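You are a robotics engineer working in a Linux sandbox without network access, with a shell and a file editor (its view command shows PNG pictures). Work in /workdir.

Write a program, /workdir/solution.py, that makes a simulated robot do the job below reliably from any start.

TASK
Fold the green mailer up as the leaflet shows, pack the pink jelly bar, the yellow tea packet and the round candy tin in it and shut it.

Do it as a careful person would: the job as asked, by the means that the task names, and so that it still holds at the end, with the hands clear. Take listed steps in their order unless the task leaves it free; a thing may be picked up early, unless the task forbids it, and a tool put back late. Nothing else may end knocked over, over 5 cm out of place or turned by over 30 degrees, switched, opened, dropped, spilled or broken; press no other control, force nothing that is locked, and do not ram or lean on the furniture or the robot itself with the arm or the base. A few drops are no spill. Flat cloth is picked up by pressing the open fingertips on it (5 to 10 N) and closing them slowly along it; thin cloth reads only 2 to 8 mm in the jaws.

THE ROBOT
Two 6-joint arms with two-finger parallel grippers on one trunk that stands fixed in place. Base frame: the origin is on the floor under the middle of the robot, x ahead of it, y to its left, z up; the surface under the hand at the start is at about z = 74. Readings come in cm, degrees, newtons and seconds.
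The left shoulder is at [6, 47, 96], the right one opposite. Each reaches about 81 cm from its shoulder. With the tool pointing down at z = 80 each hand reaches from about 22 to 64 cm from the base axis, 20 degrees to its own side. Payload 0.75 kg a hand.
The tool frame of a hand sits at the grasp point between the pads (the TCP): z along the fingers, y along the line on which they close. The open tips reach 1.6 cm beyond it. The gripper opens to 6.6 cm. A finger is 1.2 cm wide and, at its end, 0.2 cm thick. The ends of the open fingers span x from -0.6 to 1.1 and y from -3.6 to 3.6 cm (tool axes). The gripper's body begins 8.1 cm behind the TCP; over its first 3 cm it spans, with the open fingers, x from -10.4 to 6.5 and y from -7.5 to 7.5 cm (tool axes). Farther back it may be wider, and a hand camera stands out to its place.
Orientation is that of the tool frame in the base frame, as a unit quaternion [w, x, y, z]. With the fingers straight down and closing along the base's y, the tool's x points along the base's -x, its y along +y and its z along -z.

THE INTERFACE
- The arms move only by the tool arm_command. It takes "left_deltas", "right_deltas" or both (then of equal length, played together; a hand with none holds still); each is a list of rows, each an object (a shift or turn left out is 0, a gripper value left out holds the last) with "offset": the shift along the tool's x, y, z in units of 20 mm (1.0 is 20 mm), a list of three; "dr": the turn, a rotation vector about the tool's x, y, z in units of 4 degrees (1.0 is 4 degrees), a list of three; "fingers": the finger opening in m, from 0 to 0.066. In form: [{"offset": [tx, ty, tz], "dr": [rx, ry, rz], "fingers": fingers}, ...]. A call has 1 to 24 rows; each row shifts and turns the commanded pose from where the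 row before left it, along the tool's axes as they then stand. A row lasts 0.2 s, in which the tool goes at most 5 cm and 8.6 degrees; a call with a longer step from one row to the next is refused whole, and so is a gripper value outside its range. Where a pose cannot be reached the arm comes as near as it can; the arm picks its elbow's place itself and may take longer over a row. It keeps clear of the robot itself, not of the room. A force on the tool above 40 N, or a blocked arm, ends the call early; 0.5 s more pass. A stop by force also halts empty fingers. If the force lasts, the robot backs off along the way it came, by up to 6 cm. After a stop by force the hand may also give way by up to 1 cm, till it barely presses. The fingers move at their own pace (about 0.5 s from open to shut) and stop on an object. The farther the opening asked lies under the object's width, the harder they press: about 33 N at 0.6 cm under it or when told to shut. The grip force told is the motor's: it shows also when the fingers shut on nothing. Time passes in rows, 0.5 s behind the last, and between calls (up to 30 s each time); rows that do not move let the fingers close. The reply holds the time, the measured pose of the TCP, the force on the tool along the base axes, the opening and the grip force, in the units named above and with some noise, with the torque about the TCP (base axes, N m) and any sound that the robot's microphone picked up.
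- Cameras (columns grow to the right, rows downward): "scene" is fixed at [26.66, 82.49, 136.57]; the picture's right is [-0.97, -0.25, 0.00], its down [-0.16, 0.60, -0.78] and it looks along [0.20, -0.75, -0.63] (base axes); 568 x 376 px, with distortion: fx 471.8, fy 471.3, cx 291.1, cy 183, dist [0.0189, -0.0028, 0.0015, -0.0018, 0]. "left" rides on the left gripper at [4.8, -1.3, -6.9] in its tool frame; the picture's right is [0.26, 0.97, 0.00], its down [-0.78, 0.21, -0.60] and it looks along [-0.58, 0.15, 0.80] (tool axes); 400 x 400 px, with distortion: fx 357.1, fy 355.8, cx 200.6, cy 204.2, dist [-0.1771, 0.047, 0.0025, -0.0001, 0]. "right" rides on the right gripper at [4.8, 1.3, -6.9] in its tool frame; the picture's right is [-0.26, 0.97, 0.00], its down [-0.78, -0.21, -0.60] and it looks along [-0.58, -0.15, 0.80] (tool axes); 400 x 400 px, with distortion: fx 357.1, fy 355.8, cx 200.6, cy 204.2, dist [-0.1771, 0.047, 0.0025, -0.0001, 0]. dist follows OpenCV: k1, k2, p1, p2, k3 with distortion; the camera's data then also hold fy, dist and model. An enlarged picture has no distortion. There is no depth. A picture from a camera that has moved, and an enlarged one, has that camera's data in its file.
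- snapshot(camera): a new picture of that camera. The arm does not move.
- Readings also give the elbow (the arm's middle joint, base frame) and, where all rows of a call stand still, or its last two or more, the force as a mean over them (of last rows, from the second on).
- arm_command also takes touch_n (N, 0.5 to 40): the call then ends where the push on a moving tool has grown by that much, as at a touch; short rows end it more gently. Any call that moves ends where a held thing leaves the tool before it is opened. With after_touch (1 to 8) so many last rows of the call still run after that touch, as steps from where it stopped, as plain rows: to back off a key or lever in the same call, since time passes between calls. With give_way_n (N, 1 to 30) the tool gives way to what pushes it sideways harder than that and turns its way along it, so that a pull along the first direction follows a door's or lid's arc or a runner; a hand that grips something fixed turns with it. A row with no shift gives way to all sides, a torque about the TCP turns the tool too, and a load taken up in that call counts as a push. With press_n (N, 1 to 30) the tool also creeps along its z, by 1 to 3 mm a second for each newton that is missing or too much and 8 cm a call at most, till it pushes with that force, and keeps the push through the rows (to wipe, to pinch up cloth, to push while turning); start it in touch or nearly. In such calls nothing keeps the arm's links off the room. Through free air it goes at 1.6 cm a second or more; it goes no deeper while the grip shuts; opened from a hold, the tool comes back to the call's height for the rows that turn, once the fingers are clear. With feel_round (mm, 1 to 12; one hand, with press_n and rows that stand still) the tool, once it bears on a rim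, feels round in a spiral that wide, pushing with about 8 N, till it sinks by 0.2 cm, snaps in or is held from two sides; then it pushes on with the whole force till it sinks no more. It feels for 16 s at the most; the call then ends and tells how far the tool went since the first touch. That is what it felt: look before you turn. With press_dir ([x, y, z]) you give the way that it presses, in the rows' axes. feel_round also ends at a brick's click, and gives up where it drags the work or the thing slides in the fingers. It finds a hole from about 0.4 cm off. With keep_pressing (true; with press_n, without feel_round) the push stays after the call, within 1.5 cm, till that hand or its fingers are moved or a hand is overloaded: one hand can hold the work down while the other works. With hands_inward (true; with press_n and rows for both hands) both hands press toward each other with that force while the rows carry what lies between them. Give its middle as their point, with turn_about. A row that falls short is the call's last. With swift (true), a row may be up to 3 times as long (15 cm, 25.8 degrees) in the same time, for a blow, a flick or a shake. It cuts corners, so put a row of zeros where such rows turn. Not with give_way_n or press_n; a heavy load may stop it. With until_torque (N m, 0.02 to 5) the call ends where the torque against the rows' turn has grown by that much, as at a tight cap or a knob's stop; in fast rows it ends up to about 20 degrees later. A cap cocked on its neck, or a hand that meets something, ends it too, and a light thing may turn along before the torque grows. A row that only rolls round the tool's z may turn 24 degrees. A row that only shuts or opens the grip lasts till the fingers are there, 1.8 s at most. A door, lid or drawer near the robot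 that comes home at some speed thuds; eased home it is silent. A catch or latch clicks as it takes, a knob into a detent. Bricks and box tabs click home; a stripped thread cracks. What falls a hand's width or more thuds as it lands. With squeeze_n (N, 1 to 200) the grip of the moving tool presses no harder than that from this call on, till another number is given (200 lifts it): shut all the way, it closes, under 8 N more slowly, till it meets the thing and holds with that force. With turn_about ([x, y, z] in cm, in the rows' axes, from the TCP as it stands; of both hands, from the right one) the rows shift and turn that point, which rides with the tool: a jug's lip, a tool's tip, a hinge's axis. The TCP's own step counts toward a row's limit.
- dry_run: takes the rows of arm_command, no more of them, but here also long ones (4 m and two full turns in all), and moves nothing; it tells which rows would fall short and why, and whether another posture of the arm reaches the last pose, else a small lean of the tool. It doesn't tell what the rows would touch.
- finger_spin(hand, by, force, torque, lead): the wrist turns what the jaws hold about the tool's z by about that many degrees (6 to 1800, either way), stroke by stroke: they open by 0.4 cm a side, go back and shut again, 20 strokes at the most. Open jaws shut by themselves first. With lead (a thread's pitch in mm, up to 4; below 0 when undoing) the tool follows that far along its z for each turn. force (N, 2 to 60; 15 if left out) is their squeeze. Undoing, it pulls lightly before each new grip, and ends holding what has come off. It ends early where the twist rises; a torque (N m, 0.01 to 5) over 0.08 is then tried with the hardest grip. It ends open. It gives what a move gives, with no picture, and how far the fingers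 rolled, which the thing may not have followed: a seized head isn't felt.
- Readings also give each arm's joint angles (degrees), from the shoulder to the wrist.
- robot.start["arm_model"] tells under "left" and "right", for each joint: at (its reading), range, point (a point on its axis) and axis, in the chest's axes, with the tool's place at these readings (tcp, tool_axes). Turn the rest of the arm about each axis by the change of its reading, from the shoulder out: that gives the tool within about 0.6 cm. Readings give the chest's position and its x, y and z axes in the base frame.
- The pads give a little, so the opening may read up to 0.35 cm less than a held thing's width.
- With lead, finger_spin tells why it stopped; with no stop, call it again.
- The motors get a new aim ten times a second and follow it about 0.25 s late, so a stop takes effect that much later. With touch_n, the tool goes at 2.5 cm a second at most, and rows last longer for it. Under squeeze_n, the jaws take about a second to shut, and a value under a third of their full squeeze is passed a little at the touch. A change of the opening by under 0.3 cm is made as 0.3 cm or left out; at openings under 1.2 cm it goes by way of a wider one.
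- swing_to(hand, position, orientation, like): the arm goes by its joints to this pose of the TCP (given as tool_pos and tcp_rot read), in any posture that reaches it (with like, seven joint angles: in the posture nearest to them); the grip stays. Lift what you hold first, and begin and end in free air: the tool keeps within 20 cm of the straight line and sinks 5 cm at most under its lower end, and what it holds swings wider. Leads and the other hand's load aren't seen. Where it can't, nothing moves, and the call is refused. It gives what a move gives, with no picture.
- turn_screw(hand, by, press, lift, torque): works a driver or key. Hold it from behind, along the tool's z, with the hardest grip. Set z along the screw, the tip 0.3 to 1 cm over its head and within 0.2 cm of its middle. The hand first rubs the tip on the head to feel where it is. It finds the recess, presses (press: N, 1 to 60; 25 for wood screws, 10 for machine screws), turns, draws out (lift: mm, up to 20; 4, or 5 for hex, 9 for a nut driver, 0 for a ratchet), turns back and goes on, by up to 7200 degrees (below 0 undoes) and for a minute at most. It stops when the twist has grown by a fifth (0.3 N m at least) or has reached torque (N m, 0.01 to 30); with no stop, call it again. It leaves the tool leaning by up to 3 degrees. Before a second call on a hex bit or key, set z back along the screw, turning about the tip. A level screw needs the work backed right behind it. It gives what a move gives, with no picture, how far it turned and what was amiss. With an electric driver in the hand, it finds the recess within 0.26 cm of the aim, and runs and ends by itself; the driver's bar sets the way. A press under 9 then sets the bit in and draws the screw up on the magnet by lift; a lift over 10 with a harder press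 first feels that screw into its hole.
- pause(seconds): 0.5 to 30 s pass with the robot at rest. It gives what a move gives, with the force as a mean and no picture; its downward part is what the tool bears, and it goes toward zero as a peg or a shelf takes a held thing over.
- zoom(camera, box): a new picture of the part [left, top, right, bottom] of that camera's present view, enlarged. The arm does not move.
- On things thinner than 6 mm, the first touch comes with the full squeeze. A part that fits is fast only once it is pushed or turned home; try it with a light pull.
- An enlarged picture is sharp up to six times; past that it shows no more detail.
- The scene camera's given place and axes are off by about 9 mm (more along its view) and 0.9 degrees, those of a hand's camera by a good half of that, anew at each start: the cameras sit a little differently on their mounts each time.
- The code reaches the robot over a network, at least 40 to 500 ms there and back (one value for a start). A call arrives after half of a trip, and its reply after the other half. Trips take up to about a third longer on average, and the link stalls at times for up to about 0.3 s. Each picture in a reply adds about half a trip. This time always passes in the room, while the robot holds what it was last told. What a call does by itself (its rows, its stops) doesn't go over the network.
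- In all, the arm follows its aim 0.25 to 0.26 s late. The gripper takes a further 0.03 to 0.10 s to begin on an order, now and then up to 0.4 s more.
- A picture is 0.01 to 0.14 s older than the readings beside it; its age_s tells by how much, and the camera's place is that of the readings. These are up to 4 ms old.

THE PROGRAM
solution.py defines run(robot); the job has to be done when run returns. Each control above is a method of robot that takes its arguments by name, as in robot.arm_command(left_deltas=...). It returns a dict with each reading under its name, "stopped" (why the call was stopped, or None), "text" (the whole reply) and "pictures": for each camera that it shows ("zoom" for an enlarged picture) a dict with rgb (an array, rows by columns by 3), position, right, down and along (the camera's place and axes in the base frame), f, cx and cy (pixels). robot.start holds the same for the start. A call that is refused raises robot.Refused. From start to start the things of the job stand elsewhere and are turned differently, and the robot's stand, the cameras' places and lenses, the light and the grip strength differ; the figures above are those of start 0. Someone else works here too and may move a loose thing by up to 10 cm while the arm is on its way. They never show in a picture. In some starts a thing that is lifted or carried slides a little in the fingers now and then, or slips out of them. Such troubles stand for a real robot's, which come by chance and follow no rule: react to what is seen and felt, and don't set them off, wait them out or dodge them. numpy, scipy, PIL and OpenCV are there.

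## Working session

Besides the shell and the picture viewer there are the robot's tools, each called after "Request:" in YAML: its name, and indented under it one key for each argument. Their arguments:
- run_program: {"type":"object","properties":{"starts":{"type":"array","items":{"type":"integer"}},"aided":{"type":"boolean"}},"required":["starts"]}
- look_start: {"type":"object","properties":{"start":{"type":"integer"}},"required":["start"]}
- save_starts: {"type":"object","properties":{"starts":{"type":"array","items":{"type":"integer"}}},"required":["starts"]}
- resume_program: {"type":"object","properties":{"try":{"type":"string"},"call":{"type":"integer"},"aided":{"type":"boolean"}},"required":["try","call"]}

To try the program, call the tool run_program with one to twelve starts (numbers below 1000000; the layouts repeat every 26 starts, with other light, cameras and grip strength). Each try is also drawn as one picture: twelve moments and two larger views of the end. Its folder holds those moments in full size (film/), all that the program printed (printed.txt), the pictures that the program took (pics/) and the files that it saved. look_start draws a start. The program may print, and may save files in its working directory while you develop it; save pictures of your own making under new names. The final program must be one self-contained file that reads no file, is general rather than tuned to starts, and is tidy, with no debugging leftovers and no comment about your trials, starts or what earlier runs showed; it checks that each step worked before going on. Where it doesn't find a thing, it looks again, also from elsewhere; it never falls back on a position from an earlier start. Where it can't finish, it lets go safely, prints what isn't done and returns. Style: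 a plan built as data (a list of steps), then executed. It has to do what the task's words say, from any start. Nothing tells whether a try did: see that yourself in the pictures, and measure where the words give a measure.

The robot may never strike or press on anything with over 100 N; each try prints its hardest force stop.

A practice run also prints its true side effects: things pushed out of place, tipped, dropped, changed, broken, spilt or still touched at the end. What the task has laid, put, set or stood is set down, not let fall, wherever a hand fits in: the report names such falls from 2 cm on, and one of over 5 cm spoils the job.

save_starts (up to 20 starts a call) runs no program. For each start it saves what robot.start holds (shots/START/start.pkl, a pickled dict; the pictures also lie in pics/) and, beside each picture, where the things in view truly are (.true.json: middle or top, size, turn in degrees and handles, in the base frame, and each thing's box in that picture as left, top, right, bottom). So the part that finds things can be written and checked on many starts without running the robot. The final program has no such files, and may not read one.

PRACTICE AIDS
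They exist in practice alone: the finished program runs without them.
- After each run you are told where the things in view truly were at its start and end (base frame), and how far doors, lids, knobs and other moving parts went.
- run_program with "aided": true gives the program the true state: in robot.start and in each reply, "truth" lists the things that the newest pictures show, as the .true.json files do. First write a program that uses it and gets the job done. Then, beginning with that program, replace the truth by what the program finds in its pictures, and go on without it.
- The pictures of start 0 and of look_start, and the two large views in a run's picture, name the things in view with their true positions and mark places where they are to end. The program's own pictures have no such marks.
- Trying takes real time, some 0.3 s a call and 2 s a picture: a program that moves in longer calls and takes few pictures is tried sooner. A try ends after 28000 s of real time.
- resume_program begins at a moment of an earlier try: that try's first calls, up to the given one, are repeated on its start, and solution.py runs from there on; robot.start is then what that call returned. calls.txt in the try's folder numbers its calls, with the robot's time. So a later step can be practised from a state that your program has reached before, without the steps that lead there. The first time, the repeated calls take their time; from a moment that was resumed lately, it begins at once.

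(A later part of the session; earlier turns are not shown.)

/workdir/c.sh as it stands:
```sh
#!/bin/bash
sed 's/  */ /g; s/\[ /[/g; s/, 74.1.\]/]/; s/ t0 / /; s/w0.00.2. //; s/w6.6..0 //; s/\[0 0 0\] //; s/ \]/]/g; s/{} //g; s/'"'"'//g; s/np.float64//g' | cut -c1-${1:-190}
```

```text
truly, at the end (base frame, cm): preserves board middle [39.0, -14.3, 74.4], turned -79.0 degrees; napkin middle [41.1, 72.0, 75.6], its own corners [[32.4, 76.1, 74.5], [43.9, 80.6, 74.6], [46.9, 65.7, 77.3], [39.6, 62.8, 74.4]], 37% lying open; green mailer left wall top middle [35.4, 18.0, 80.0], turned to 80.1 degrees (shut 90.0, open 0.0); green mailer left outer wall middle [35.3, 18.3, 77.1], turned to 89.6 degrees (shut 90.0, open 0.0); green mailer left inner wall middle [35.6, 17.6, 77.2], turned to 99.1 degrees (shut 90.0, open 0.0); green mailer left lid wing middle [35.9, 17.2, 77.6], turned to 91.7 degrees (shut 90.0, open 0.0); green mailer right wall top middle [42.1, 3.4, 80.0], turned to 81.1 degrees (shut 90.0, open 0.0); green mailer right outer wall middle [42.2, 3.1, 77.1], turned to 89.6 degrees (shut 90.0, open 0.0); green mailer right inner wall middle [41.9, 3.7, 77.2], turned to 98.1 degrees (shut 90.0, open 0.0)
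truly, parts that move: green mailer right inner wall turns from 90 (shut) to 0 (open) degrees: -0 at the start, -0 to 109.2 on the way, 98.1 at the end; green mailer right wall top turns from 90 (shut) to 0 (open) degrees: -0 at the start, -0.6 to 99.1 on the way, 81.1 at the end; green mailer right outer wall turns from 90 (shut) to 0 (open) degrees: -0 at the start, -0.6 to 90.5 on the way, 89.6 at the end; green mailer right front ear turns from 90 (shut) to 0 (open) degrees: -0 at the start, -1.1 to 168.3 on the way, 89.4 at the end; green mailer front wall turns from 90 (shut) to 0 (open) degrees: -0 at the start, -0 to 134.7 on the way, 89.2 at the end; green mailer right back ear turns from 90 (shut) to 0 (open) degrees: 0 at the start, -58.1 to 168 on the way, 89.5 at the end; green mailer back wall turns from 90 (shut) to 0 (open) degrees: -0 at the start, -0 to 155.8 on the way, 91.3 at the end; green mailer left front ear turns from 90 (shut) to 0 (open) degrees: -0 at the start, -1.1 to 170.9 on the way, 89.4 at the end

start 159: the program ran to its end; ended at 1004 s after 465 calls; force stops 0; side effects: none; picture: runs/089_start159/film.png
truly, at the start (base frame, cm): green mailer middle [37.0, 21.5, 74.1], turned -79.0 degrees; pink jelly bar middle [49.7, -9.5, 75.8], turned 112.0 degrees; green mailer inside top [37.4, 21.6, 74.3], turned -79.0 degrees; yellow tea packet middle [42.7, -12.3, 75.8], turned 112.0 degrees; round candy tin middle [57.5, -6.3, 75.8], turned 112.0 degrees; green mailer front wall middle [29.1, 20.0, 74.1], turned to -0.0 degrees (shut 90.0, open 0.0); green mailer right front ear middle [31.2, 10.0, 74.1], turned to -0.0 degrees (shut 90.0, open 0.0); green mailer right outer wall middle [39.1, 10.5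, 74.1], turned to -0.0 degrees (shut 90.0, open 0.0); green mailer right wall top middle [39.7, 7.3, 74.1], turned to -0.0 degrees (shut 90.0, open 0.0); green mailer right inner wall middle [40.3, 4.2, 74.1], turned to -0.0 degrees (shut 90.0, open 0.0); green mailer left front ear middle [27.3, 30.1, 74.1], turned to -0.0 degrees (shut 90.0, open 0.0); green mailer back wall middle [44.9, 23.0, 74.1], turned to -0.0 degrees (shut 90.0, open 0.0); green mailer right back ear middle [46.7, 12.9, 74.1], turned to 0.0 degrees (shut 90.0, open 0.0); green mailer left outer wall middle [34.9, 32.6, 74.1], turned to -0.0 degrees (shut 90.0, open 0.0); preserves board middle [50.3, -9.2, 74.4], turned 112.0 degrees; green mailer left wall top middle [34.3, 35.7, 74.1], turned to -0.0 degrees (shut 90.0, open 0.0)
truly, at the end (base frame, cm): green mailer left wall top middle [35.2, 18.1, 80.0], turned to 79.3 degrees (shut 90.0, open 0.0); preserves board middle [50.3, -9.2, 74.4], turned 112.0 degrees; green mailer left outer wall middle [35.1, 18.4, 77.1], turned to 89.6 degrees (shut 90.0, open 0.0); green mailer left inner wall middle [35.4, 17.8, 77.3], turned to 99.9 degrees (shut 90.0, open 0.0); green mailer left lid wing middle [35.7, 17.4, 77.6], turned to 92.7 degrees (shut 90.0, open 0.0); green mailer right wall top middle [42.2, 3.7, 80.0], turned to 79.3 degrees (shut 90.0, open 0.0); green mailer right outer wall middle [42.3, 3.4, 77.1], turned to 89.6 degrees (shut 90.0, open 0.0); green mailer right inner wall middle [42.0, 4.0, 77.3], turned to 99.9 degrees (shut 90.0, open 0.0)
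truly, parts that move: green mailer front wall turns from 90 (shut) to 0 (open) degrees: -0 at the start, -0 to 135.4 on the way, 89.2 at the end; green mailer right front ear turns from 90 (shut) to 0 (open) degrees: -0 at the start, -1.3 to 167.5 on the way, 89.4 at the end; green mailer right outer wall turns from 90 (shut) to 0 (open) degrees: -0 at the start, -0.3 to 90.4 on the way, 89.6 at the end; green mailer right wall top turns from 90 (shut) to 0 (open) degrees: -0 at the start, -0.7 to 98.6 on the way, 79.3 at the end; green mailer right inner wall turns from 90 (shut) to 0 (open) degrees: -0 at the start, -0 to 111.5 on the way, 99.9 at the end; green mailer left front ear turns from 90 (shut) to 0 (open) degrees: -0 at the start, -1.3 to 171.4 on the way, 89.5 at the end; green mailer back wall turns from 90 (shut) to 0 (open) degrees: -0 at the start, -0 to 156.2 on the way, 91.2 at the end; green mailer right back ear turns from 90 (shut) to 0 (open) degrees: 0 at the start, -55 to 165.5 on the way, 89.5 at the end

start 160: the program ran to its end; ended at 1003 s after 442 calls; force stops 1, the hardest at 40 N; side effects: none; picture: runs/089_start160/film.png
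truly, at the start (base frame, cm): green mailer middle [38.6, 15.4, 74.1], turned -78.0 degrees; pink jelly bar middle [43.7, -19.2, 75.8], turned -87.0 degrees; green mailer inside top [39.0, 15.5, 74.3], turned -78.0 degrees; yellow tea packet middle [51.2, -18.8, 75.8], turned -87.0 degrees; round candy tin middle [35.3, -19.6, 75.8], turned -87.0 degrees; green mailer front wall middle [30.7, 13.8, 74.1], turned to -0.0 degrees (shut 90.0, open 0.0); green mailer left front ear middle [28.8, 23.9, 74.1], turned to -0.0 degrees (shut 90.0, open 0.0); green mailer right front ear middle [32.9, 3.8, 74.1], turned to -0.0 degrees (shut 90.0, open 0.0); green mailer left outer wall middle [36.3, 26.4, 74.1], turned to -0.0 degrees (shut 90.0, open 0.0); green mailer right outer wall middle [40.9, 4.4, 74.1], turned to -0.0 degrees (shut 90.0, open 0.0); green mailer back wall middle [46.5, 17.1, 74.1], turned to -0.0 degrees (shut 90.0, open 0.0); green mailer left wall top middle [35.7, 29.6, 74.1], turned to -0.0 degrees (shut 90.0, open 0.0); green mailer right wall top middle [41.5, 1.2, 74.1], turned to -0.0 degrees (shut 90.0, open 0.0); green mailer left back ear middle [44.3, 27.1, 74.1], turned to 0.0 degrees (shut 90.0, open 0.0); green mailer right back ear middle [48.4, 7.0, 74.1], turned to 0.0 degrees (shut 90.0, open 0.0); green mailer left inner wall middle [35.0, 32.7, 74.1], turned to -0.0 degrees (shut 90.0, open 0.0)
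truly, at the end (base frame, cm): preserves board middle [43.0, -19.2, 74.4], turned -87.0 degrees; green mailer right wall top middle [40.8, -3.8, 80.0], turned to 79.3 degrees (shut 90.0, open 0.0); green mailer right outer wall middle [40.9, -4.1, 77.1], turned to 89.6 degrees (shut 90.0, open 0.0); green mailer right inner wall middle [40.6, -3.5, 77.3], turned to 99.8 degrees (shut 90.0, open 0.0); green mailer right lid wing middle [40.4, -2.9, 77.6], turned to 93.5 degrees (shut 90.0, open 0.0); green mailer front wall middle [32.3, 0.7, 77.0], turned to 89.1 degrees (shut 90.0, open 0.0); green mailer tuck flap middle [32.6, 0.8, 76.9], turned to 88.2 degrees (shut 90.0, open 0.0); green mailer lid middle [36.9, 3.2, 79.7], turned to 91.3 degrees (shut 90.0, open 0.0); green mailer back wall middle [41.3, 5.7, 77.1], turned to 91.3 degrees (shut 90.0, open 0.0)
truly, parts that move: green mailer front wall turns from 90 (shut) to 0 (open) degrees: -0 at the start, -0 to 133.5 on the way, 89.1 at the end; green mailer left front ear turns from 90 (shut) to 0 (open) degrees: -0 at the start, -1.6 to 169.1 on the way, 89.5 at the end; green mailer right front ear turns from 90 (shut) to 0 (open) degrees: -0 at the start, -1.6 to 171.9 on the way, 89.5 at the end; green mailer left outer wall turns from 90 (shut) to 0 (open) degrees: -0 at the start, -0 to 90.4 on the way, 89.6 at the end; green mailer right outer wall turns from 90 (shut) to 0 (open) degrees: -0 at the start, -0.7 to 90.4 on the way, 89.6 at the end; green mailer back wall turns from 90 (shut) to 0 (open) degrees: -0 at the start, -0 to 155.7 on the way, 91.3 at the end; green mailer left wall top turns from 90 (shut) to 0 (open) degrees: -0 at the start, -0.1 to 99.2 on the way, 79.2 at the end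; green mailer right wall top turns from 90 (shut) to 0 (open) degrees: -0 at the start, -0.8 to 98.8 on the way, 79.3 at the end
```

```bash
cd /workdir && cp old/final_083.py solution.py; cat kin_all2.txt | cut -c1-150; for d in runs/089*; do echo "## ${d##*/}"; grep -E 'GAP.*can|!|FAILED|^end' $d/log.txt | sed "s/'//g" | cut -c1-130; done
```

```text
0 sim868 cpu33 gap1.6@1 s2 d9 t10  
1 sim888 cpu30 gap1.6@1 s2s2 d9 t9  
2 sim840 cpu27 gap1.6@1 s2 d9 t9  
3 sim891 cpu31 gap1.6@1 s2 d10 t10  
4 sim828 cpu26 gap1.6@1  d10 t9  
5 sim880 cpu32 gap1.6@1 s2 d10 t10  
6 sim876 cpu28 gap1.6@1 s2s2 d11 t9  
7 sim846 cpu27 gap1.6@1 s2 d9 t9  
8 sim871 cpu31 gap1.6@1 s2 d13 t9  
9 sim857 cpu29 gap1.6@1 s2 d11 t9  
10 sim894 cpu29 gap1.6@1 s2s2 d10 t9  
11 sim846 cpu27 gap1.6@1  d10 t9  
12 sim959 cpu39 gap1.6@1 s2s2 d14 t12  8:board-0.4
13 sim911 cpu39 gap1.6@1 s2 d14 t12  
14 sim842 cpu29 gap1.6@1  d12 t9  
15 sim864 cpu31 gap1.6@1 s2 d11 t9  
16 sim861 cpu31 gap1.6@1 s2 d9 t9  
17 sim897 cpu39 gap1.6@1 s2 d11 t11  
18 sim869 cpu29 gap1.6@1 s2 d9 t9  
19 sim899 cpu31 gap1.6@1 s2s2 d12 t9  
20 sim884 cpu32 gap1.6@1 s2 d10 t9  
21 sim857 cpu32 gap1.6@1 s2 d10 t9  
22 sim896 cpu32 gap1.6@1 s2s2 d10 t9  1:-0.3(r.reach-0.1,r.j2-0.3)
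23 sim886 cpu34 gap1.6@1 s2 d12 t10  8:board-0.1
24 sim922 cpu39 gap1.6@1 s2 d15 t11  1:board-0.1
25 sim861 cpu29 gap1.6@1 s2 d10 t9  
## 089_start149
  ! 101 Trouble(the front panel stands at 58 degrees) []
  ! 119 Stopped(stopped in row 5 (left hand): the force on the tool passed its limit at 40 N (the readings are from after the stop
  GAP (jel, [0.8, 2.7, 1.2, 3.0], 0) (tea, [0.8, -2.8, 1.2, 0.0], 0) (can, [0.8, -0.1, 3.0, 32.0], 0)
end [37.1, 3.0, 74.1] -61.0 t0 bw=91 fw=89 l=91 rbe=90 rfe=89 riw=99 rlw=93 row=90 rwt=80 tf=88
## 089_start150
  ! 344 Trouble(the tea packet is not in the hand) [pack, pack, carry_in]
  GAP (jel, [0.9, 2.8, 1.2, 4.0], 0) (tea, [0.8, -3.0, 1.2, 0.0], 0) (can, [0.9, -0.1, 3.0, 64.0], 0)
end [36.6, 8.1, 74.1] -55.0 t0 bw=91 fw=89 lbe=90 lwt=80 rfe=89 riw=99 rlw=92 row=90 rwt=80 tf=88
## 089_start151
  ! 98 Trouble(the front panel stands at 7 degrees) []
  GAP (jel, [0.9, 2.9, 1.2, 5.0], 0) (tea, [1.0, -2.8, 1.2, 0.0], 0) (can, [0.9, 0.3, 3.0, 49.0], 0)
end [37.0, 3.2, 74.1] -61.0 t0 bw=91 fw=89 l=91 rbe=90 riw=100 rlw=93 row=90 rwt=80 tf=88
## 089_start152
  ! 109 Trouble(the front panel stands at 13 degrees) []
  ! 304 Trouble(the right outer panel stands at 77 degrees) []
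  GAP (jel, [0.9, 2.5, 1.2, 3.0], 0) (tea, [1.2, -3.0, 1.2, -1.0], 0) (can, [0.8, -0.0, 3.0, 51.0], 0)
end [36.6, 4.1, 74.1] -60.0 t0 bw=91 fw=89 l=91 rbe=90 rfe=89 riw=98 rlw=92 row=90 rwt=81 tf=88
## 089_start153
  ! 330 Trouble(the jelly bar is not in the hand) [pack, pack, carry_in]
  GAP (jel, [0.9, 3.5, 1.2, 0.0], 0) (tea, [0.9, -2.7, 1.2, 0.0], 0) (can, [0.7, 0.2, 3.0, -77.0], 0)
  ! 456 Trouble(the right wing panel stands at 63 degrees) []
  ! 530 Trouble(the left wing panel stands at 54 degrees) []
end [45.2, 8.0, 74.1] -30.0 t0 fw=89 tf=88
## 089_start154
  ! 97 Trouble(the front panel stands at 10 degrees) []
  ! 323 Trouble(the left back ear panel stands at 44 degrees) []
  GAP (jel, [0.9, 3.1, 1.2, 1.0], 0) (tea, [0.8, -3.0, 1.2, -1.0], 0) (can, [0.5, 0.0, 3.0, 70.0], 0)
end [38.3, 10.9, 74.1] -66.0 t0 bw=93 fw=89 lbe=90 lfe=89 liw=100 llw=93 low=90 lwt=80 rfe=89 row=90 rwt=81
## 089_start155
  ! 84 Trouble(the front panel stands at 1 degrees) []
  ! 110 Trouble(the front panel stands at 1 degrees) []
  ! 136 Trouble(the front panel stands at 1 degrees) []
  GAP (jel, [1.0, 3.1, 1.2, 1.0], 0) (tea, [0.2, -2.9, 1.2, -2.0], 0) (can, [0.4, 0.3, 3.0, 64.0], 0)
end [37.7, 5.2, 74.1] -60.0 t0 bw=92 fw=89 lwt=80 l=91 rbe=90 rfe=89 riw=98 rlw=92 row=90 rwt=82 tf=88
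## 089_start156
  GAP (jel, [0.9, 3.2, 1.2, 2.0], 0) (tea, [0.8, -2.7, 1.2, 0.0], 0) (can, [0.9, 0.4, 3.0, 74.0], 0)
end [40.8, 8.4, 74.1] -57.0 t0 bw=91 fw=89 lbe=90 low=90 lwt=79 rfe=89 riw=98 rlw=93 row=90 rwt=81 tf=88
## 089_start157
  GAP (jel, [0.9, 3.1, 1.2, 2.0], 0) (tea, [1.1, -2.8, 1.2, 0.0], 0) (can, [1.1, 0.1, 3.0, 50.0], 0)
end [37.9, 3.0, 74.1] -60.0 t0 bw=91 fw=89 l=92 rbe=90 rfe=89 riw=98 rlw=92 row=90 rwt=81 tf=88
## 089_start158
  GAP (jel, [0.9, 2.9, 1.2, 2.0], 0) (tea, [0.6, -2.8, 1.2, -1.0], 0) (can, [0.6, 0.1, 3.0, 80.0], 0)
end [38.7, 10.7, 74.1] -65.0 t0 bw=90 fw=90 lbe=90 lfe=89 liw=99 llw=92 low=90 lwt=80 rfe=89 riw=98 row=90 rwt=81
## 089_start159
  GAP (jel, [1.0, 3.1, 1.2, 1.0], 0) (tea, [0.7, -2.6, 1.2, -1.0], 0) (can, [0.5, 0.1, 3.0, 31.0], 0)
end [38.7, 10.9, 74.1] -64.0 t0 bw=91 fw=90 lbe=90 lfe=90 liw=100 llw=93 low=90 lwt=79 rfe=89 row=90 rwt=79
## 089_start160
  ! 79 Stopped(stopped in row 5 (left hand): the force on the tool passed its limit at 40 N (the readings are from after the stop)
  GAP (jel, [1.0, 3.0, 1.2, 2.0], 0) (tea, [1.0, -2.6, 1.2, -1.0], 0) (can, [1.1, 0.1, 3.0, 73.0], 0)
end [36.9, 3.2, 74.1] -61.0 t0 bw=91 fw=89 l=91 rbe=90 rfe=90 riw=100 rlw=94 row=90 rwt=79 tf=88
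```

```bash
cd /workdir && ls && cat mk.sh && wc -l src/*.py && cmp solution.py old/final_083.py && echo same
```

```text
c.sh
cal.pkl
callib.py
d.sh
devlib.py
e.sh
f.sh
g.sh
kin.txt
kin_a.txt
kin_all.txt
kin_all2.txt
kin_b.txt
known.pkl
known.py
l.sh
lat.py
lg.sh
loc.py
localsim.py
looklib.py
mk.sh
mont.py
old
pics
r.sh
rect.py
rep.py
runs
s.sh
shots
solution.py
src
start0
t_all.py
t_b.py
t_c10.py
t_c11.py
t_c3.py
t_c4.py
t_c5.py
t_c6.py
t_c7.py
t_c8.py
t_c9.py
t_cal.py
t_cal2.py
t_cb.py
t_ch.py
t_ear.py
t_end.py
t_ex.py
t_ex2.py
t_f1.py
t_f2.py
t_flick.py
t_fr.py
t_g1.py
t_gap.py
t_h2.py
t_h3.py
t_h4.py
t_h5.py
t_hh.py
t_i1.py
t_i2.py
t_i3.py
t_k2.py
t_k3.py
t_kin.py
t_l1.py
t_l2.py
t_l3.py
t_l4.py
t_lay.py
t_learn.py
t_mv.py
t_mv2.py
t_pale.py
t_pale2.py
t_ph.py
t_r3.py
t_r4.py
t_rg.py
t_rg2.py
t_rk.py
t_roll.py
t_room.py
t_room2.py
t_rs.py
t_rs2.py
t_s1.py
t_s2.py
t_s4.py
t_sh.py
t_slot.py
t_st.py
t_stop.py
t_tin_in.py
t_top.py
t_v1.py
t_v10.py
t_v11.py
t_v12.py
t_v2.py
t_v3.py
t_v4.py
t_v5.py
t_v6.py
t_v7.py
t_v8.py
t_v9.py
t_x.py
tidy.py
tx.sh
v
x_flick.py
x_gap.py
x_shut.py
x_slip.py
#!/bin/bash
# usage: ./mk.sh "arguments of develop()"   or   ./mk.sh final
cd /workdir/src
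if [ "$1" = final ]; then cat arm.py model.py motion.py cell.py vision.py fit.py look.py ops.py task.py > ../solution.py; exit; fi
cat arm.py model.py motion.py cell.py vision.py fit.py look.py ops.py task.py dev.py $2 > ../solution.py
printf "\n\ndef run(robot):\n    develop(robot, $1)\n" >> ../solution.py
   136 src/arm.py
   332 src/cell.py
   264 src/dev.py
   182 src/fit.py
   160 src/look.py
   168 src/model.py
   197 src/motion.py
   402 src/ops.py
   590 src/task.py
   381 src/vision.py
  2812 total
same
```

```bash
cd /workdir && cat d.sh s.sh; ./d.sh 089_start153 16 | head -80
```

```text
#!/bin/bash
# d.sh RUN step [first last lines] [width]
sed -n "/^== $2 /,/^== $(($2+1)) /p" /workdir/runs/$1/detail.txt | grep -v -E '^(left|right)_|^chest|^ *$|^time|^stop|^picture|^==' | sed 's/\[\([0-9]*\)\.[0-9], \([0-9-]*\)\.[0-9], 74..\] \(-*[0-9]*\)\.0 /@\1,\2,\3 /; s/stopped in row \([0-9]*\).*no\(t\|\) [^w]*\(\[[^]]*\] \(w\|\[\)\)/row \1 \3/; s/^\([0-9]*\) [0-9.]* /\1 /' | /workdir/c.sh ${5:-150} | sed -n "${3:-1},${4:-200}p"
#!/bin/bash
# s.sh RUN [width]: troubles and retries of each start
for d in /workdir/runs/$1*; do echo "## ${d##*/} $(grep -c '^[0-9]' $d/log.txt) steps $(grep '^[0-9]' $d/log.txt | tail -1 | grep -o 't=.*cpu=[0-9]*')"; grep -v -E '^(miss|found|end)| x1 ' $d/log.txt | sed "s/Stopped('stopped in row \([0-9]*\) (\(.\)[a-z]* hand): the force on the tool passed.*n[o]* \[/40N \2 row \1 [/; s/Trouble(//; s/'//g; s/ t=.*cpu=[0-9]*//; s/the //g; s/, play, follow//; s/\[verify, verify\]//; s/  */ /g" | cut -c1-${2:-130}; done
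drag [42.16 12.18 1.01] -> [39. 10.5 0.]
435 dragged l [-1.12 7.93 3.87] lag0.0 w0.84/30 [-3 7 6] @38,10,-90 bw=90 fw=89 lbe=90 lfe=90 liw=100 llw=11 low=90 lwt=80 l=-12 rfe=89 riw=98 
437 LOOK r m0 [39. 10.5 0.3] l=-12 fl=54 lw=11 rw=-4 miss [0.01 0.04] -0.2 true 
438 to r [7.48 -13.39 14.58] lag0.1 w5.00/0 [1 1 2] @38,10,-90 bw=90 fw=89 lbe=90 lfe=90 liw=100 llw=11 low=90 lwt=80 l=-12 rlw=-1 rwt=81 
439 go r [6.69 -10.01 11.42] lag0.3 w0.17/32 [7 4 1] @38,10,-90 bw=90 fw=89 lbe=90 lfe=90 liw=100 llw=11 low=90 lwt=80 rbe=89 rlw=-4 rwt=81 
440 go r [3.52 -7.56 12.24] lag0.3 w0.17/31 [-10 -22 0] @38,10,-90 bw=89 fw=90 lbe=90 lfe=90 liw=101 llw=11 low=90 lwt=80 l=-13 rlw=87 rwt=81 tf=54 
441 go r [3.01 -11.5 15.53] lag0.2 w2.97/0 [11 14 -4] @38,10,-90 bw=90 fw=90 lbe=90 lfe=90 liw=100 llw=11 low=90 lwt=80 rlw=43 rwt=81 tf=54 
444 LOOK r m0 [38.9 10.3 0.] l=-12 fl=53 lw=12 rw=42 miss [0.02 0.08] -0.4 true 
```

```bash
cd /workdir && ./mk.sh final && awk 'length>120' solution.py | wc -l && python -m py_compile solution.py && python -m pyflakes solution.py 2>&1 | head; grep -n -i -E 'truth|open\(|pickle|imwrite|debug|start[0-9]|trial' solution.py; cp solution.py old/final_090.py; wc solution.py
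```

```text
0
python3.13: No module named pyflakes
  2548  15538 126300 solution.py
```

```bash
cd /workdir && cat src/task.py
```

```text
# ---- The job ----

class Packer(Lookout):
    """The steps of the job. Each begins from the mailer as last seen, so it can be tried again."""

    def __init__(self, robot):
        super().__init__(robot)
        self.attempt = 0
        self.style = None
        self.front_rest = 0
        self.lid_home = False
        self.items = {}
        self.packed = {}

    def press(self, hand, k, force):
        self.play(press_on(hand, k, force))
        self.staying.add(hand)

    def lift(self, hand):
        self.play(lift_off(hand, self.keys[hand]))
        self.staying.discard(hand)

    def taking(self, hand, style):
        return pinch(hand, style, self.front_rest if self.holder else self.folds["front"])

    def take(self, hand, style):
        """Grip the mailer in this way."""
        self.play(self.taking(hand, style))
        self.holder, self.style, self.front_rest = hand, style, self.folds["front"]
        self.folds["front"] = max(self.front_rest, HELD)
        self.staying.add(hand)
        self.check_grip()
        self.look()
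        self.regrip(hand)

    def check_grip(self):
        arm, (thin, thick) = self.arms[self.holder], (0.1, 0.5) if self.style else (0.55, 1.25)
        if arm.grip < 15:
            self.play(grip_anew(self.holder, self.keys[self.holder]))
        if not thin < arm.width < thick or arm.grip < 15:
            raise Trouble(f"the {self.holder} hand has no grip on the mailer")

    def release(self):
        if self.holder:
            self.play(let_go(self.holder, self.keys[self.holder]))
            self.staying.discard(self.holder)
            self.holder, self.folds["front"] = None, self.front_rest

    def with_front(self, angle):
        """The holding hand's key that has the front wall at this angle."""
        k = self.keys[self.holder]
        x, _, z = key_pose(k)[:3, 1]
        return k if self.fixed else about_front(k, angle - np.degrees(np.arctan2(x, z)) % 180)

    def set_front(self, angle):
        """Turn the held front wall to this angle."""
        if not self.fixed and gap(key_pose(self.keys[self.holder]), key_pose(self.with_front(angle)))[1] > 1.5:
            self.follow(self.holder, [self.with_front(angle)], turn=3, rest=True)
            self.folds["front"] = angle

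    def fitting(self, hand, styles):
        """Those of these ways to pinch the mailer in which the hand is clear of its other panels."""
        card = self.card_points(front=HELD)
        gaps = [self.clearance(hand, self.box @ key_pose(grip_key(hand, style)), 3.8, card) for style in styles]
        return [style for style, clear in zip(styles, gaps) if clear >= min(max(gaps), 0.4)]

    def best_place(self, moves, hands):
        """Where these hands, keeping their places on the mailer, should draw it for these moves; and the room there."""
        grips = {hand: self.keys[hand] for hand in hands}
        return self.spot([to(hand, k) for hand, k in grips.items()] + moves, grips)

    def bring(self, moves, followed=False):
        """With the hand that grips it, bring the mailer to where these moves have room; says whether it moved."""
        hands = [self.holder, other(self.holder)][:1 + followed]
        place, _ = self.best_place(moves, hands)
        if np.all(place == self.place()):
            return False
        self.drag(place, hands)
        return True

    def leave_for(self, moves):
        """Where a hand holds the mailer: bring it to where these moves have room, and let go."""
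        if self.holder:
            self.bring(let_go(self.holder, self.keys[self.holder]) + moves)
            self.release()
            self.look()

    def pressing(self, hand, points, place):
        """The best way to press flat card at one of these points and draw it to a place: its room, hand and moves."""
        card, way, options = self.card_points(), self.way_to(place), []
        flat, raised = KDTree(card[card[:, 2] < TABLE_Z + 0.6]), card[card[:, 2] > TABLE_Z + 1]
        for n, ((x, y), lean) in enumerate(product(points, (12, 27, 40))):
            k = mirror(key((x, y, 0), 0, (5, lean)), side_of(hand))
            pose, moves = self.box @ key_pose(moved(k, UP)), press_on(hand, k, 9)
            barred = flat.query(apply(self.box, k[POINT]))[0] > 1.2 or self.clearance(hand, pose, 0, raised) < 0.4
            options.append((min(self.hand_rooms(hand, moves, way).min(), 1.5) - n / 40 - 99 * barred, hand, moves))
        return max(options)

    def slide(self, place):
        """Draw the mailer toward a place with a fingertip of each hand, or else of one."""
        pressings = [self.pressing(hand, DRAW_BY, place) for hand in HANDS]
        if min(pressings)[0] < -0.4:
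            place = np.r_[place[:2], self.place()[2]]
            pressings = [max(self.pressing(hand, ((3, 0), (-1.5, 0)), place) for hand in HANDS)]
        for _, _, moves in pressings:
            self.play(moves)
        self.drag(place, [hand for _, hand, _ in pressings], 0)
        for _, hand, _ in pressings:
            self.lift(hand)
        self.look()

    def make_room(self, moves):
        """Leave the mailer standing free where these moves have room."""
        def merit(option):
            taking = self.taking(*option)
            here, there = self.room(taking), self.spot(taking + moves, {option[0]: grip_key(*option)})[1]
            return min(4 * here, here + 0.5, there, 1.8) - options.index(option) / 60

        self.leave_for(moves)
        for slack in (0.3, 0.6, 1.0):
            if self.room(moves) >= min(1.3, self.spot(moves)[1]) - slack:
                break
            options = [(hand, style) for hand in HANDS for style in self.fitting(hand, LEANING + UPRIGHT)]
            best = max(options, key=merit)
            if self.room(self.taking(*best)) < -0.3:
                self.slide(self.spot(self.taking("left", *UPRIGHT[:1]))[0])
            else:
                self.take(*best)
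                self.leave_for(moves)

    def hold(self, hand, work, styles, wall=HELD):
        """Have this hand hold the mailer in one of these ways, with the front wall at this angle, at a place where
        the moves that work(grip) gives have room."""
        def working(k):
            return [along(hand, [k])] + work(k)

        jobs = {style: working(grip_key(hand, style, wall)) for style in self.fitting(hand, styles)}
        rooms = {style: min(self.spot([to(hand, grip_key(hand, style))] + job)[1], 1.6) for style, job in jobs.items()}
        style = max(jobs, key=lambda style: rooms[style] - styles.index(style) / 12)
        taking, enough = self.taking(hand, style), min(rooms[style] - 0.4, 0.6)
        if (self.holder != hand or self.style not in styles
                or self.best_place(working(self.with_front(wall)), [hand])[1] < enough):
            self.leave_for(taking + jobs[style])
            if (self.room(taking) < 0.6
                    or self.spot(taking[-1:] + jobs[style], {hand: grip_key(hand, style)})[1] < enough):
                self.make_room(taking + jobs[style])
                self.make_room(taking)
            self.take(hand, style)
        self.check_grip()
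        self.regrip(hand)
        moved_it = self.bring(working(self.with_front(wall)))
        self.set_front(wall)
        if moved_it:
            self.look()

    def work(self, holder, moves, styles):
        """Hold the mailer and make these moves, which are worked out anew from the last look."""
        self.hold(holder, moves, styles)
        self.play(moves(self.keys[holder]))

    def explore(self):
        """Find the flat mailer, calibrate both arms on it, and survey the table."""
        for hand in HANDS:
            self.arms.settle(hand)
        views = [View(self.robot.snapshot(camera=name)["pictures"][name]) for name in ("scene", *HANDS)]
        place, seen = find_blank(views, (38, 5), 28, range(-180, 180, 4))
        if seen < 300:
            for hand in HANDS:
                self.park(hand)
            raise Trouble("the flat mailer is not found")
        self.box = standing(place)
        self.leaflet_x = max(59, self.card_points()[:, 0].max())
        views = self.calibrate(11 + 2 * self.attempt)
        self.table_x, self.leaflet_x, self.board = survey(views, self.box)
        self.things["board"] = apply(self.board, slab(BOARD))

    def slide_for(self, moves):
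        """Draw the flat mailer to where these moves have room."""
        for enough in (1.2, 0.6, 0.3, 0):
            place, _ = self.spot(moves, None, range(-5, 21, 5), enough)
            if np.all(place == self.place()):
                break
            self.slide(place)

    def start_front(self):
        push, down = (12, 2.5) if self.folds["front"] > 6 else ((12, 5), (13, 3.5), (13, 6.5))[self.attempt % 3]
        creasing = press_on("left", HOLD_FRONT, 15) + crease_front()
        self.slide_for(press_on("left", HOLD_FLAT, 18) + flick_front(push, down) + creasing)
        self.press("left", HOLD_FLAT, 22)
        self.look()
        self.play(flick_front(push, down))
        self.lift("left")

    def crease_front(self):
        moves = press_on("left", HOLD_FRONT, 15) + crease_front()
        if self.room(moves) < -0.3:
            self.slide_for(moves)
        self.press("left", HOLD_FRONT, 15)
        self.look()
        self.play(crease_front())
        self.lift("left")

    def raise_back(self):
        self.hold("right", lambda grip: under_lid(grip) + press_on("right", HOLD_BACK, 15) + raise_back(),
                  LEANING, self.folds["front"] + 8)
        self.play(under_lid(self.keys["right"]))
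        self.release()
        self.press("right", HOLD_BACK, 15)
        self.play(raise_back())
        self.lift("right")

    def crease_back(self):
        """Lay the back wall over and press it down beside its crease, so that it springs back to upright."""
        def creasing(lean):
            return [to("right", back_key(112, lean)), along("right", [back_key(160, lean)])]

        rest, hold = self.folds["back"], press_on("right", HOLD_STRIP, 16)
        self.make_room(hold + lay_back(rest) + creasing(40) + ease_back())
        self.press("right", HOLD_STRIP, 16)
        self.play(lay_back(self.folds["back"]))
        self.staying.add("left")
        self.lift("right")
        self.look({"back": 145})
        start = self.folds["back"]
        lean = max((32, 40, 48, 24, 56), key=lambda lean: min(self.room(creasing(lean)), 1))
        self.play([to("right", back_key(start - 25, lean)), along("right", [back_key(start, lean)], step=1.0)])
        with suppress(Stopped):
            for stage in range(1, 12):
                self.follow("right", [back_key(start + 3 * stage, lean, min(4 + 1.5 * stage, 20))] * 2, step=1.0)
                tip = apply(inverse(self.box) @ self.arms["right"].true, cuboid((-0.35, 0.85), (-0.2, 0.2), TIP[2:]))
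                pressed = np.degrees(np.arctan2(tip[:, 2] - CARD, tip[:, 0] - 5.15)).max()
                if pressed > 157 + 2 * self.attempt or np.linalg.norm(self.arms["right"].force) > 30:
                    break
        self.follow("right", [back_key(start, lean), back_key(start - 25, lean)], step=1.0)
        self.press("right", HOLD_STRIP, 16)
        self.play(ease_back())
        self.staying.discard("left")
        self.lift("right")
        self.folds.update({"left back ear": -20, "right back ear": -20})

    def fold_ears(self, hand):
        def moves(_):
            both = [(end, self.folds[wall], self.folds[f"{hand} {wall} ear"])
                    for end, wall in ((1, "back"), (-1, "front"))]
            return sum((fold_ear(hand, end, HELD if end < 0 else wall, ear) for end, wall, ear in both if ear < 84), [])

        self.work(other(hand), moves, LEANING)

    def start_side(self, side):
        """Roll the mailer onto this side's strip, which starts the outer wall's fold."""
        def moves(grip):
            return rock("left", grip, side_of(side), 62 + 3 * min(self.attempt, 3))

        if min(self.folds[ear] for ear in ears(side)) < 60:
            self.fold_ears(side)
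        wall = min((self.front_rest if self.holder else self.folds["front"]) + 4, HELD)
        self.hold("left", moves, UPRIGHT if side == "left" else LEANING, wall)
        self.make_way("left", [], self.card_points()[::9] + 14 * UP)
        self.play(moves(self.keys["left"]))

    def strip_slopes(self, side):
        """The slopes of a side strip's outer and inner wall."""
        return np.cumsum([self.folds[f"{side} {part}"] for part in ("outer", "top", "inner")])[[0, 2]]

    def roll_side(self, hand):
        """Roll a side strip over the ears and squeeze it till its tab clicks into the floor.
        A strip whose first fold is still stiff would bend at the wrong crease, so that fold is then started again."""
        outer, slope = self.strip_slopes(hand)
        first, then = (raise_strip(hand), curl_strip(hand)) if slope < 125 else (take_curled(hand, outer, slope), [])
        if self.folds["back"] < 87:
            first = right_back(hand, self.folds["back"]) + first
        rest = then + roll_strip(hand) + close_strip(hand) + seat_tab(hand) + leave_strip(hand)
        whole = self.spot([to(other(hand), grip_key(other(hand), *ASIDE))] + first + rest)[1] > 0.4
        self.hold(other(hand), lambda _: first + rest * int(whole), ASIDE)
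        if self.strip_slopes(hand).mean() < 20 and self.attempt < 3:
            self.start_side(hand)
            raise Trouble(f"the {hand} side wall's fold was not started well")
        self.play(first)
        if not whole:
            self.bring(rest, followed=True)
        self.arms.text = ""
        self.play(then + roll_strip(hand))
        for opening in (0.8, 0.7, 0.85, 0.8):
            with suppress(Stopped):
                self.play(close_strip(hand))
                if self.arms[hand].width < 1.2:
                    self.play(seat_tab(hand, opening))
            if "click" in self.arms.text:
                break
            self.play(lower_strip(hand, self.arms[hand].width + 0.3))
        self.play(leave_strip(hand))
        if "click" not in self.arms.text:
            raise Trouble(f"the {hand} side wall has not clicked home")

    def open_lid(self):
        self.work("left", lambda _: open_lid("right", self.folds["lid"]), ASIDE + LEANING[:3])

    def fold_flap(self):
        self.work("left", lambda _: fold_flap("right", self.folds["lid"], self.folds["flap"]), BY_SIDE)

    def bend_wing(self, hand):
        def moves(_):
            return bend_wing(hand, self.folds["lid"], self.folds[hand + " wing"])

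        self.hold(other(hand), lambda grip: moves(grip) + fold_wing(hand, self.folds["lid"]), BY_SIDE)
        self.play(moves(None))

    def fold_wing(self, hand):
        self.work(other(hand), lambda _: fold_wing(hand, self.folds["lid"], self.folds[hand + " wing"]), BY_SIDE)

    def raise_lid(self):
        """Lift a half shut lid. Under a low one there is no room to grip the mailer, so a fingertip holds it down."""
        def moves(_):
            ways = [raise_lid("left", self.folds["lid"], self.folds["flap"], (back, 59)) for back in (8, 15, 22, 0)]
            return max(ways, key=lambda way: min(self.room(way), 1))

        if self.folds["lid"] < 42:
            self.work("right", moves, BY_SIDE)
        else:
            self.press("right", mirror(HOLD_WALL, -1), 16)
            self.play(moves(None))
            self.lift("right")
        self.look({"lid": -10})

    def press_home(self, moves):
        """Make these moves, of which the last leaves the pressed lid, and feel whether the lid goes right down."""
        self.play(moves[:-1])
        arm = self.arms["left"]
        x, _, z = apply(inverse(self.box) @ arm.true, TIP + [0, arm.width / 2, 0])
        self.lid_home = np.degrees(np.arctan2(5.15 - x, z - 5.95 - CARD / 2)) > 87
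        self.play(moves[-1:])

    def shut_lid(self):
        """Tuck the flap in and press the lid home; a lid that is half shut is first raised again."""
        def tip():
            return tip_lid("left", self.folds["lid"], self.folds["flap"])

        if self.folds["lid"] > 72:
            self.press_home([to("left", lid_tip("left", self.folds["lid"], 7, 0, 5.5, 3))] + press_lid("left")[1:])
            return
        for _ in range(3):
            if self.folds["lid"] > 4:
                self.raise_lid()
        for hand in HANDS:
            if self.folds[hand + " wing"] < 82:
                self.fold_wing(hand)
                self.look({hand + " wing": 92})
        rest = lower_lid("left") + press_lid("left")
        self.hold("right", lambda grip: let_go("right", grip) + tip() + rest, BY_SIDE)
        self.play(tip())
        self.release()
        self.folds.update(lid=25, flap=124)
        self.park("right")
        self.press_home(rest)

    def inside(self, pose):
        return np.all(np.abs(apply(inverse(self.box), pose[:3, 3])[:2]) < (4.6, 7.4))

    def packed_points(self):
        """Points on the tops of the items in the mailer."""
        tops = [apply(self.box @ pose, slab(ITEMS[name])) for name, pose in self.packed.items()]
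        return np.vstack([np.empty((0, 3)), *tops])

    def level_of(self, name, pose):
        """The height of what an item at this place would stand on."""
        if np.all(np.abs(apply(inverse(self.board), pose[:3, 3])[:2]) < np.array(BOARD[:2]) / 2):
            return TABLE_Z + BOARD[2]
        tops = self.packed_points()
        under = np.all(np.abs(apply(inverse(pose), tops)[:, :2]) < np.array(ITEMS[name][:2]) / 2 - 0.2, axis=1)
        return round(tops[under, 2].max(initial=TABLE_Z + CARD * self.inside(pose)), 1)

    def note(self, view, name, near, span):
        """Look for an item in a view and keep its pose; says whether it is there."""
        pose = find_item(view, name, near, span, self.level_of(name, frame(self.box[:3, :3], near)))
        if pose is not None and pose[2, 3] != self.level_of(name, pose):
            pose = find_item(view, name, pose[:3, 3], 4, self.level_of(name, pose))
        if pose is not None:
            self.items[name] = pose
            self.things[name] = apply(pose, slab(ITEMS[name]))
        return pose is not None

    def find(self, name):
        """Look from above: over the board, on the way to the mailer, and round them; says whether the item is seen."""
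        board, box = self.board[:3, 3], self.box[:3, 3]
        round_board = [board + shift for shift in ((-10, 0, 0), (10, 0, 0), (0, -12, 0))]
        for target, first in product((board, (board + box) / 2, box, *round_board), (0, 5)):
            with suppress(Trouble):
                self.turn_to("right", target, FROM_ABOVE[first:])
                view = self.shot("right")
                for neighbour in set(ITEMS) - set(self.packed) - {name}:
                    self.note(view, neighbour, target, 20)
                if self.note(view, name, target, 20):
                    return True
        return False

    def grasp(self, name):
        """The best of the ways to take an item: the hand's pose, its clearance there, and its grip on the item."""
        arm, size, item = self.arms["right"], ITEMS[name], self.items[name]
        cloud = np.vstack([self.card_points(), self.packed_points(),
                           *(points for thing, points in self.things.items() if thing not in (name, "board"))])
        cloud, options = cloud[cloud[:, 2] > item[2, 3] + 0.5], []
        turns, leans = range(0, 360, 20 if name == "candy tin" else 180), (0, 8, 16) if self.inside(item) else (0,)
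        for turn, tilt, lean in product(turns, (0, -10, 10, -18, 18), leans):
            pose = item @ frame(rz(np.radians(turn))) @ item_grip(tilt, lean)
            if all(arm.allows(arm.kin.solve(frame(p=up * UP) @ pose), OPEN) for up in (0, 8)):
                twist = abs(np.degrees(arm.kin.solve(pose)[5]))
                clear = min(self.clearance("right", pose, min(size[1] + 2.2, OPEN), cloud), 0.8)
                cost = abs(tilt) / 20 + lean / 60 + (twist / 160) ** 4 + gap(arm.true, pose)[1] / 600
                options.append((clear - cost, pose, clear, item_grip(tilt, lean)))
        if not options:
            raise Trouble(f"the {name} is out of reach")
        return max(options, key=lambda option: option[0])[1:]

    def pick(self, name):
        """Come down on an item, looking at it on the way, and lift it; gives the hand's grip on it."""
        arm, size = self.arms["right"], ITEMS[name]
        self.idle.discard("right")
        pose = self.grasp(name)[0]
        for _ in range(5):
            self.reach("right", frame(p=6.5 * UP) @ pose, OPEN)
            if not self.note(self.shot("right"), name, self.items[name][:3, 3], 5) and not self.find(name):
                raise Trouble(f"the {name} is gone")
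            pose, _, grip = self.grasp(name)
            if np.all(np.array(gap(arm.true, frame(p=6.5 * UP) @ pose)) < (1.5, 22)):
                break
        else:
            raise Trouble(f"the {name} does not lie still")
        opening = min(size[1] + 2.2, OPEN)
        above = frame(p=2.5 * UP) @ pose
        self.arms.play({"right": line(arm.true, above, 1.5) + line(above, pose, 1.0)}, {"right": opening})
        self.arms.play({"right": [pose] * 2}, {"right": 0}, rest=False, squeeze_n=10 if name == "candy tin" else 4.5)
        for _ in range(3):
            if arm.width > size[1] + 0.1:
                self.arms.take(self.robot.pause(seconds=1))
        self.things.pop(name)
        self.arms.play({"right": line(pose, above, 1.3)}, rest=False)
        return grip

    def check_held(self, name):
        if not -0.7 < self.arms["right"].width - ITEMS[name][1] < 0.5:
            raise Trouble(f"the {name} is not in the hand")

    def carry_in(self, name, berth):
        """Pick an item up and set it down in the mailer, checking before each move that it is still held."""
        grip = self.pick(name)
        self.check_held(name)
        body = apply(inverse(grip), block(ITEMS[name]))
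        self.load["right"] = hull_planes(body), body
        self.staying.add("right")
        self.look()
        self.filled = True
        for move in put_in(ITEMS[name], grip, *berth[1:3, 3]):
            if self.arms["right"].opening == 0:
                self.check_held(name)
            self.play([move])
        self.load.clear()
        self.staying.discard("right")

    def seen_inside(self, name):
        """Whether an item shows within the mailer's rim, however it lies there."""
        for first in (0, 5):
            self.turn_to("right", self.box[:3, 3], FROM_ABOVE[first:])
            if area_inside(self.shot("right"), name, self.box) > 4:
                return True
        return False

    def pack(self, name, ys):
        """Set an item into the mailer, at the first of these y where it lies lowest, and see that it lies there.
        One that has slipped into the mailer is taken up and set down again, if the fingers fit round it."""
        berths = [frame(p=(1, y, self.level_of(name, self.box @ frame(p=(1, y, 0))) - TABLE_Z)) for y in ys]
        berth = min(berths, key=lambda berth: berth[2, 3])
        self.make_room(put_in(ITEMS[name], item_grip(), *berth[1:3, 3]) + pinch("left", *BY_SIDE))
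        if self.find(name):
            if self.inside(self.items[name]) and (self.attempt > 3 or self.grasp(name)[1] < 0.2):
                berth = inverse(self.box) @ self.items[name]
            else:
                self.carry_in(name, berth)
                self.look()
        if not self.seen_inside(name):
            raise Trouble(f"the {name} is not seen in the mailer")
        self.packed[name] = berth
        self.things.pop(name, None)

    def check(self, goal):
        """Look at the folds that a step should have made; gives what is amiss, or None."""
        for ways in (LOOKS, LOOKS[::-1]):
            self.look({name: expected for name, (expected, _, _) in goal.items()}, ways)
            if not self.lid_home:
                self.folds["lid"] = min(self.folds["lid"], 80)
            faults = [name for name, (_, low, high) in goal.items() if not low <= self.folds[name] <= high]
            if not faults:
                break
        else:
            return f"the {faults[0]} panel stands at {self.folds[faults[0]]:.0f} degrees"
        for side in HANDS:
            if f"{side} top" in goal:
                self.fixed |= {name: goal[name][0] for name in locked(side)}
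                self.fixed |= dict.fromkeys(["front", "back", *ears(side)], 90)
                self.folds |= self.fixed
                self.front_rest = 90

    def back_off(self, hand):
        """Open the fingers a little and draw the hand away from whatever it touches."""
        arm = self.arms[hand]
        start, inward = arm.true, unit((arm.kin.shoulder - arm.true[:3, 3]) * [1, 1, 0])
        for shift in (UP - 6 * start[:3, 2], 6 * UP, 5 * UP + 3 * inward, 5 * UP + (3, 0, 0)):
            with suppress(Trouble):
                self.arms.play({hand: [start] * 3 + line(start, frame(p=shift) @ start, 1.5)},
                               {hand: arm.width + 2}, squeeze_n=200)
                break
        self.idle.add(hand)

    def let_all_go(self):
        """Draw both hands back from the work, the holding one last."""
        for hand in sorted(set(HANDS) - self.idle, key=lambda hand: hand in self.staying):
            self.back_off(hand)
        if self.holder:
            self.holder, self.folds["front"] = None, self.front_rest
        self.staying.clear()
        self.load.clear()


def locked(side):
    """A side wall that has not locked springs back, so its outer panel tells."""
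    return {f"{side} outer": (90, 83, 98), f"{side} top": (81, -10, 125), f"{side} inner": (98, -10, 135)}


def ears(side, least=83):
    return {f"{side} {wall} ear": (89, least, 125) for wall in ("front", "back")}


def started(side):
    """The folds of a side whose wall has been started."""
    return {f"{side} outer": (25, 16, 100)} | ears(side, 60)


# Each step: what it does, its method and arguments, and the folds that must be seen after it (expected, least, most).
PLAN = [
    ("find the mailer and the board", Packer.explore, (), {}),
    ("start the front wall's fold", Packer.start_front, (), {"front": (23, 16, 110)}),
    ("fold the front wall up", Packer.crease_front, (), {"front": (77, 62, 100)}),
    ("start the back wall's fold", Packer.raise_back, (), {"back": (40, 28, 100)}),
    ("fold the back wall up", Packer.crease_back, (), {"back": (89, 82, 97)}),
    ("fold the left ears in", Packer.fold_ears, ("left",), ears("left")),
    ("fold the right ears in", Packer.fold_ears, ("right",), ears("right")),
    ("start the right side wall's fold", Packer.start_side, ("right",), started("right")),
    ("roll the right side wall in and lock it", Packer.roll_side, ("right",), locked("right")),
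    ("lean the lid back", Packer.open_lid, (), {"lid": (-14, -30, -6)}),
    ("start the left side wall's fold", Packer.start_side, ("left",), started("left")),
    ("roll the left side wall in and lock it", Packer.roll_side, ("left",), locked("left")),
    ("pack the jelly bar", Packer.pack, ("jelly bar", (3.4,)), {}),
    ("pack the tea packet", Packer.pack, ("tea packet", (-2.5, 2.5)), {}),
    ("pack the candy tin", Packer.pack, ("candy tin", (0.5, 2, -2)), {}),
    ("fold the flap in", Packer.fold_flap, (), {"flap": (57, 40, 80)}),
    ("start the right wing's fold", Packer.bend_wing, ("right",), {"right wing": (43, 30, 110)}),
    ("fold the right wing in", Packer.fold_wing, ("right",), {"right wing": (92, 84, 115)}),
    ("start the left wing's fold", Packer.bend_wing, ("left",), {"left wing": (43, 30, 110)}),
    ("fold the left wing in", Packer.fold_wing, ("left",), {"left wing": (92, 84, 115)}),
    ("shut the lid", Packer.shut_lid, (), {"lid": (90, 85, 100), "flap": (88, 50, 130)}),
]


def carry_out(packer, step, arguments, goal):
    """Try a step a few times; gives what was amiss the last time, or None once it has worked."""
    for attempt in range(7):
        packer.attempt = attempt
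        try:
            if attempt and packer.board is not None and not packer.check(goal) and goal:
                return None
            step(packer, *arguments)
            if goal and (fault := packer.check(goal)):
                raise Trouble(fault)
            return None
        except Exception as trouble:
            amiss = trouble
            packer.let_all_go()
    return amiss


def run(robot):
    packer = Packer(robot)
    for number, (_, *step) in enumerate(PLAN):
        if amiss := carry_out(packer, *step):
            print(f"Stopped: {amiss}. Not done: " + "; ".join(words for words, *_ in PLAN[number:]) + ".")
            break
    for hand in HANDS:
        with suppress(Trouble):
            packer.park(hand)
```

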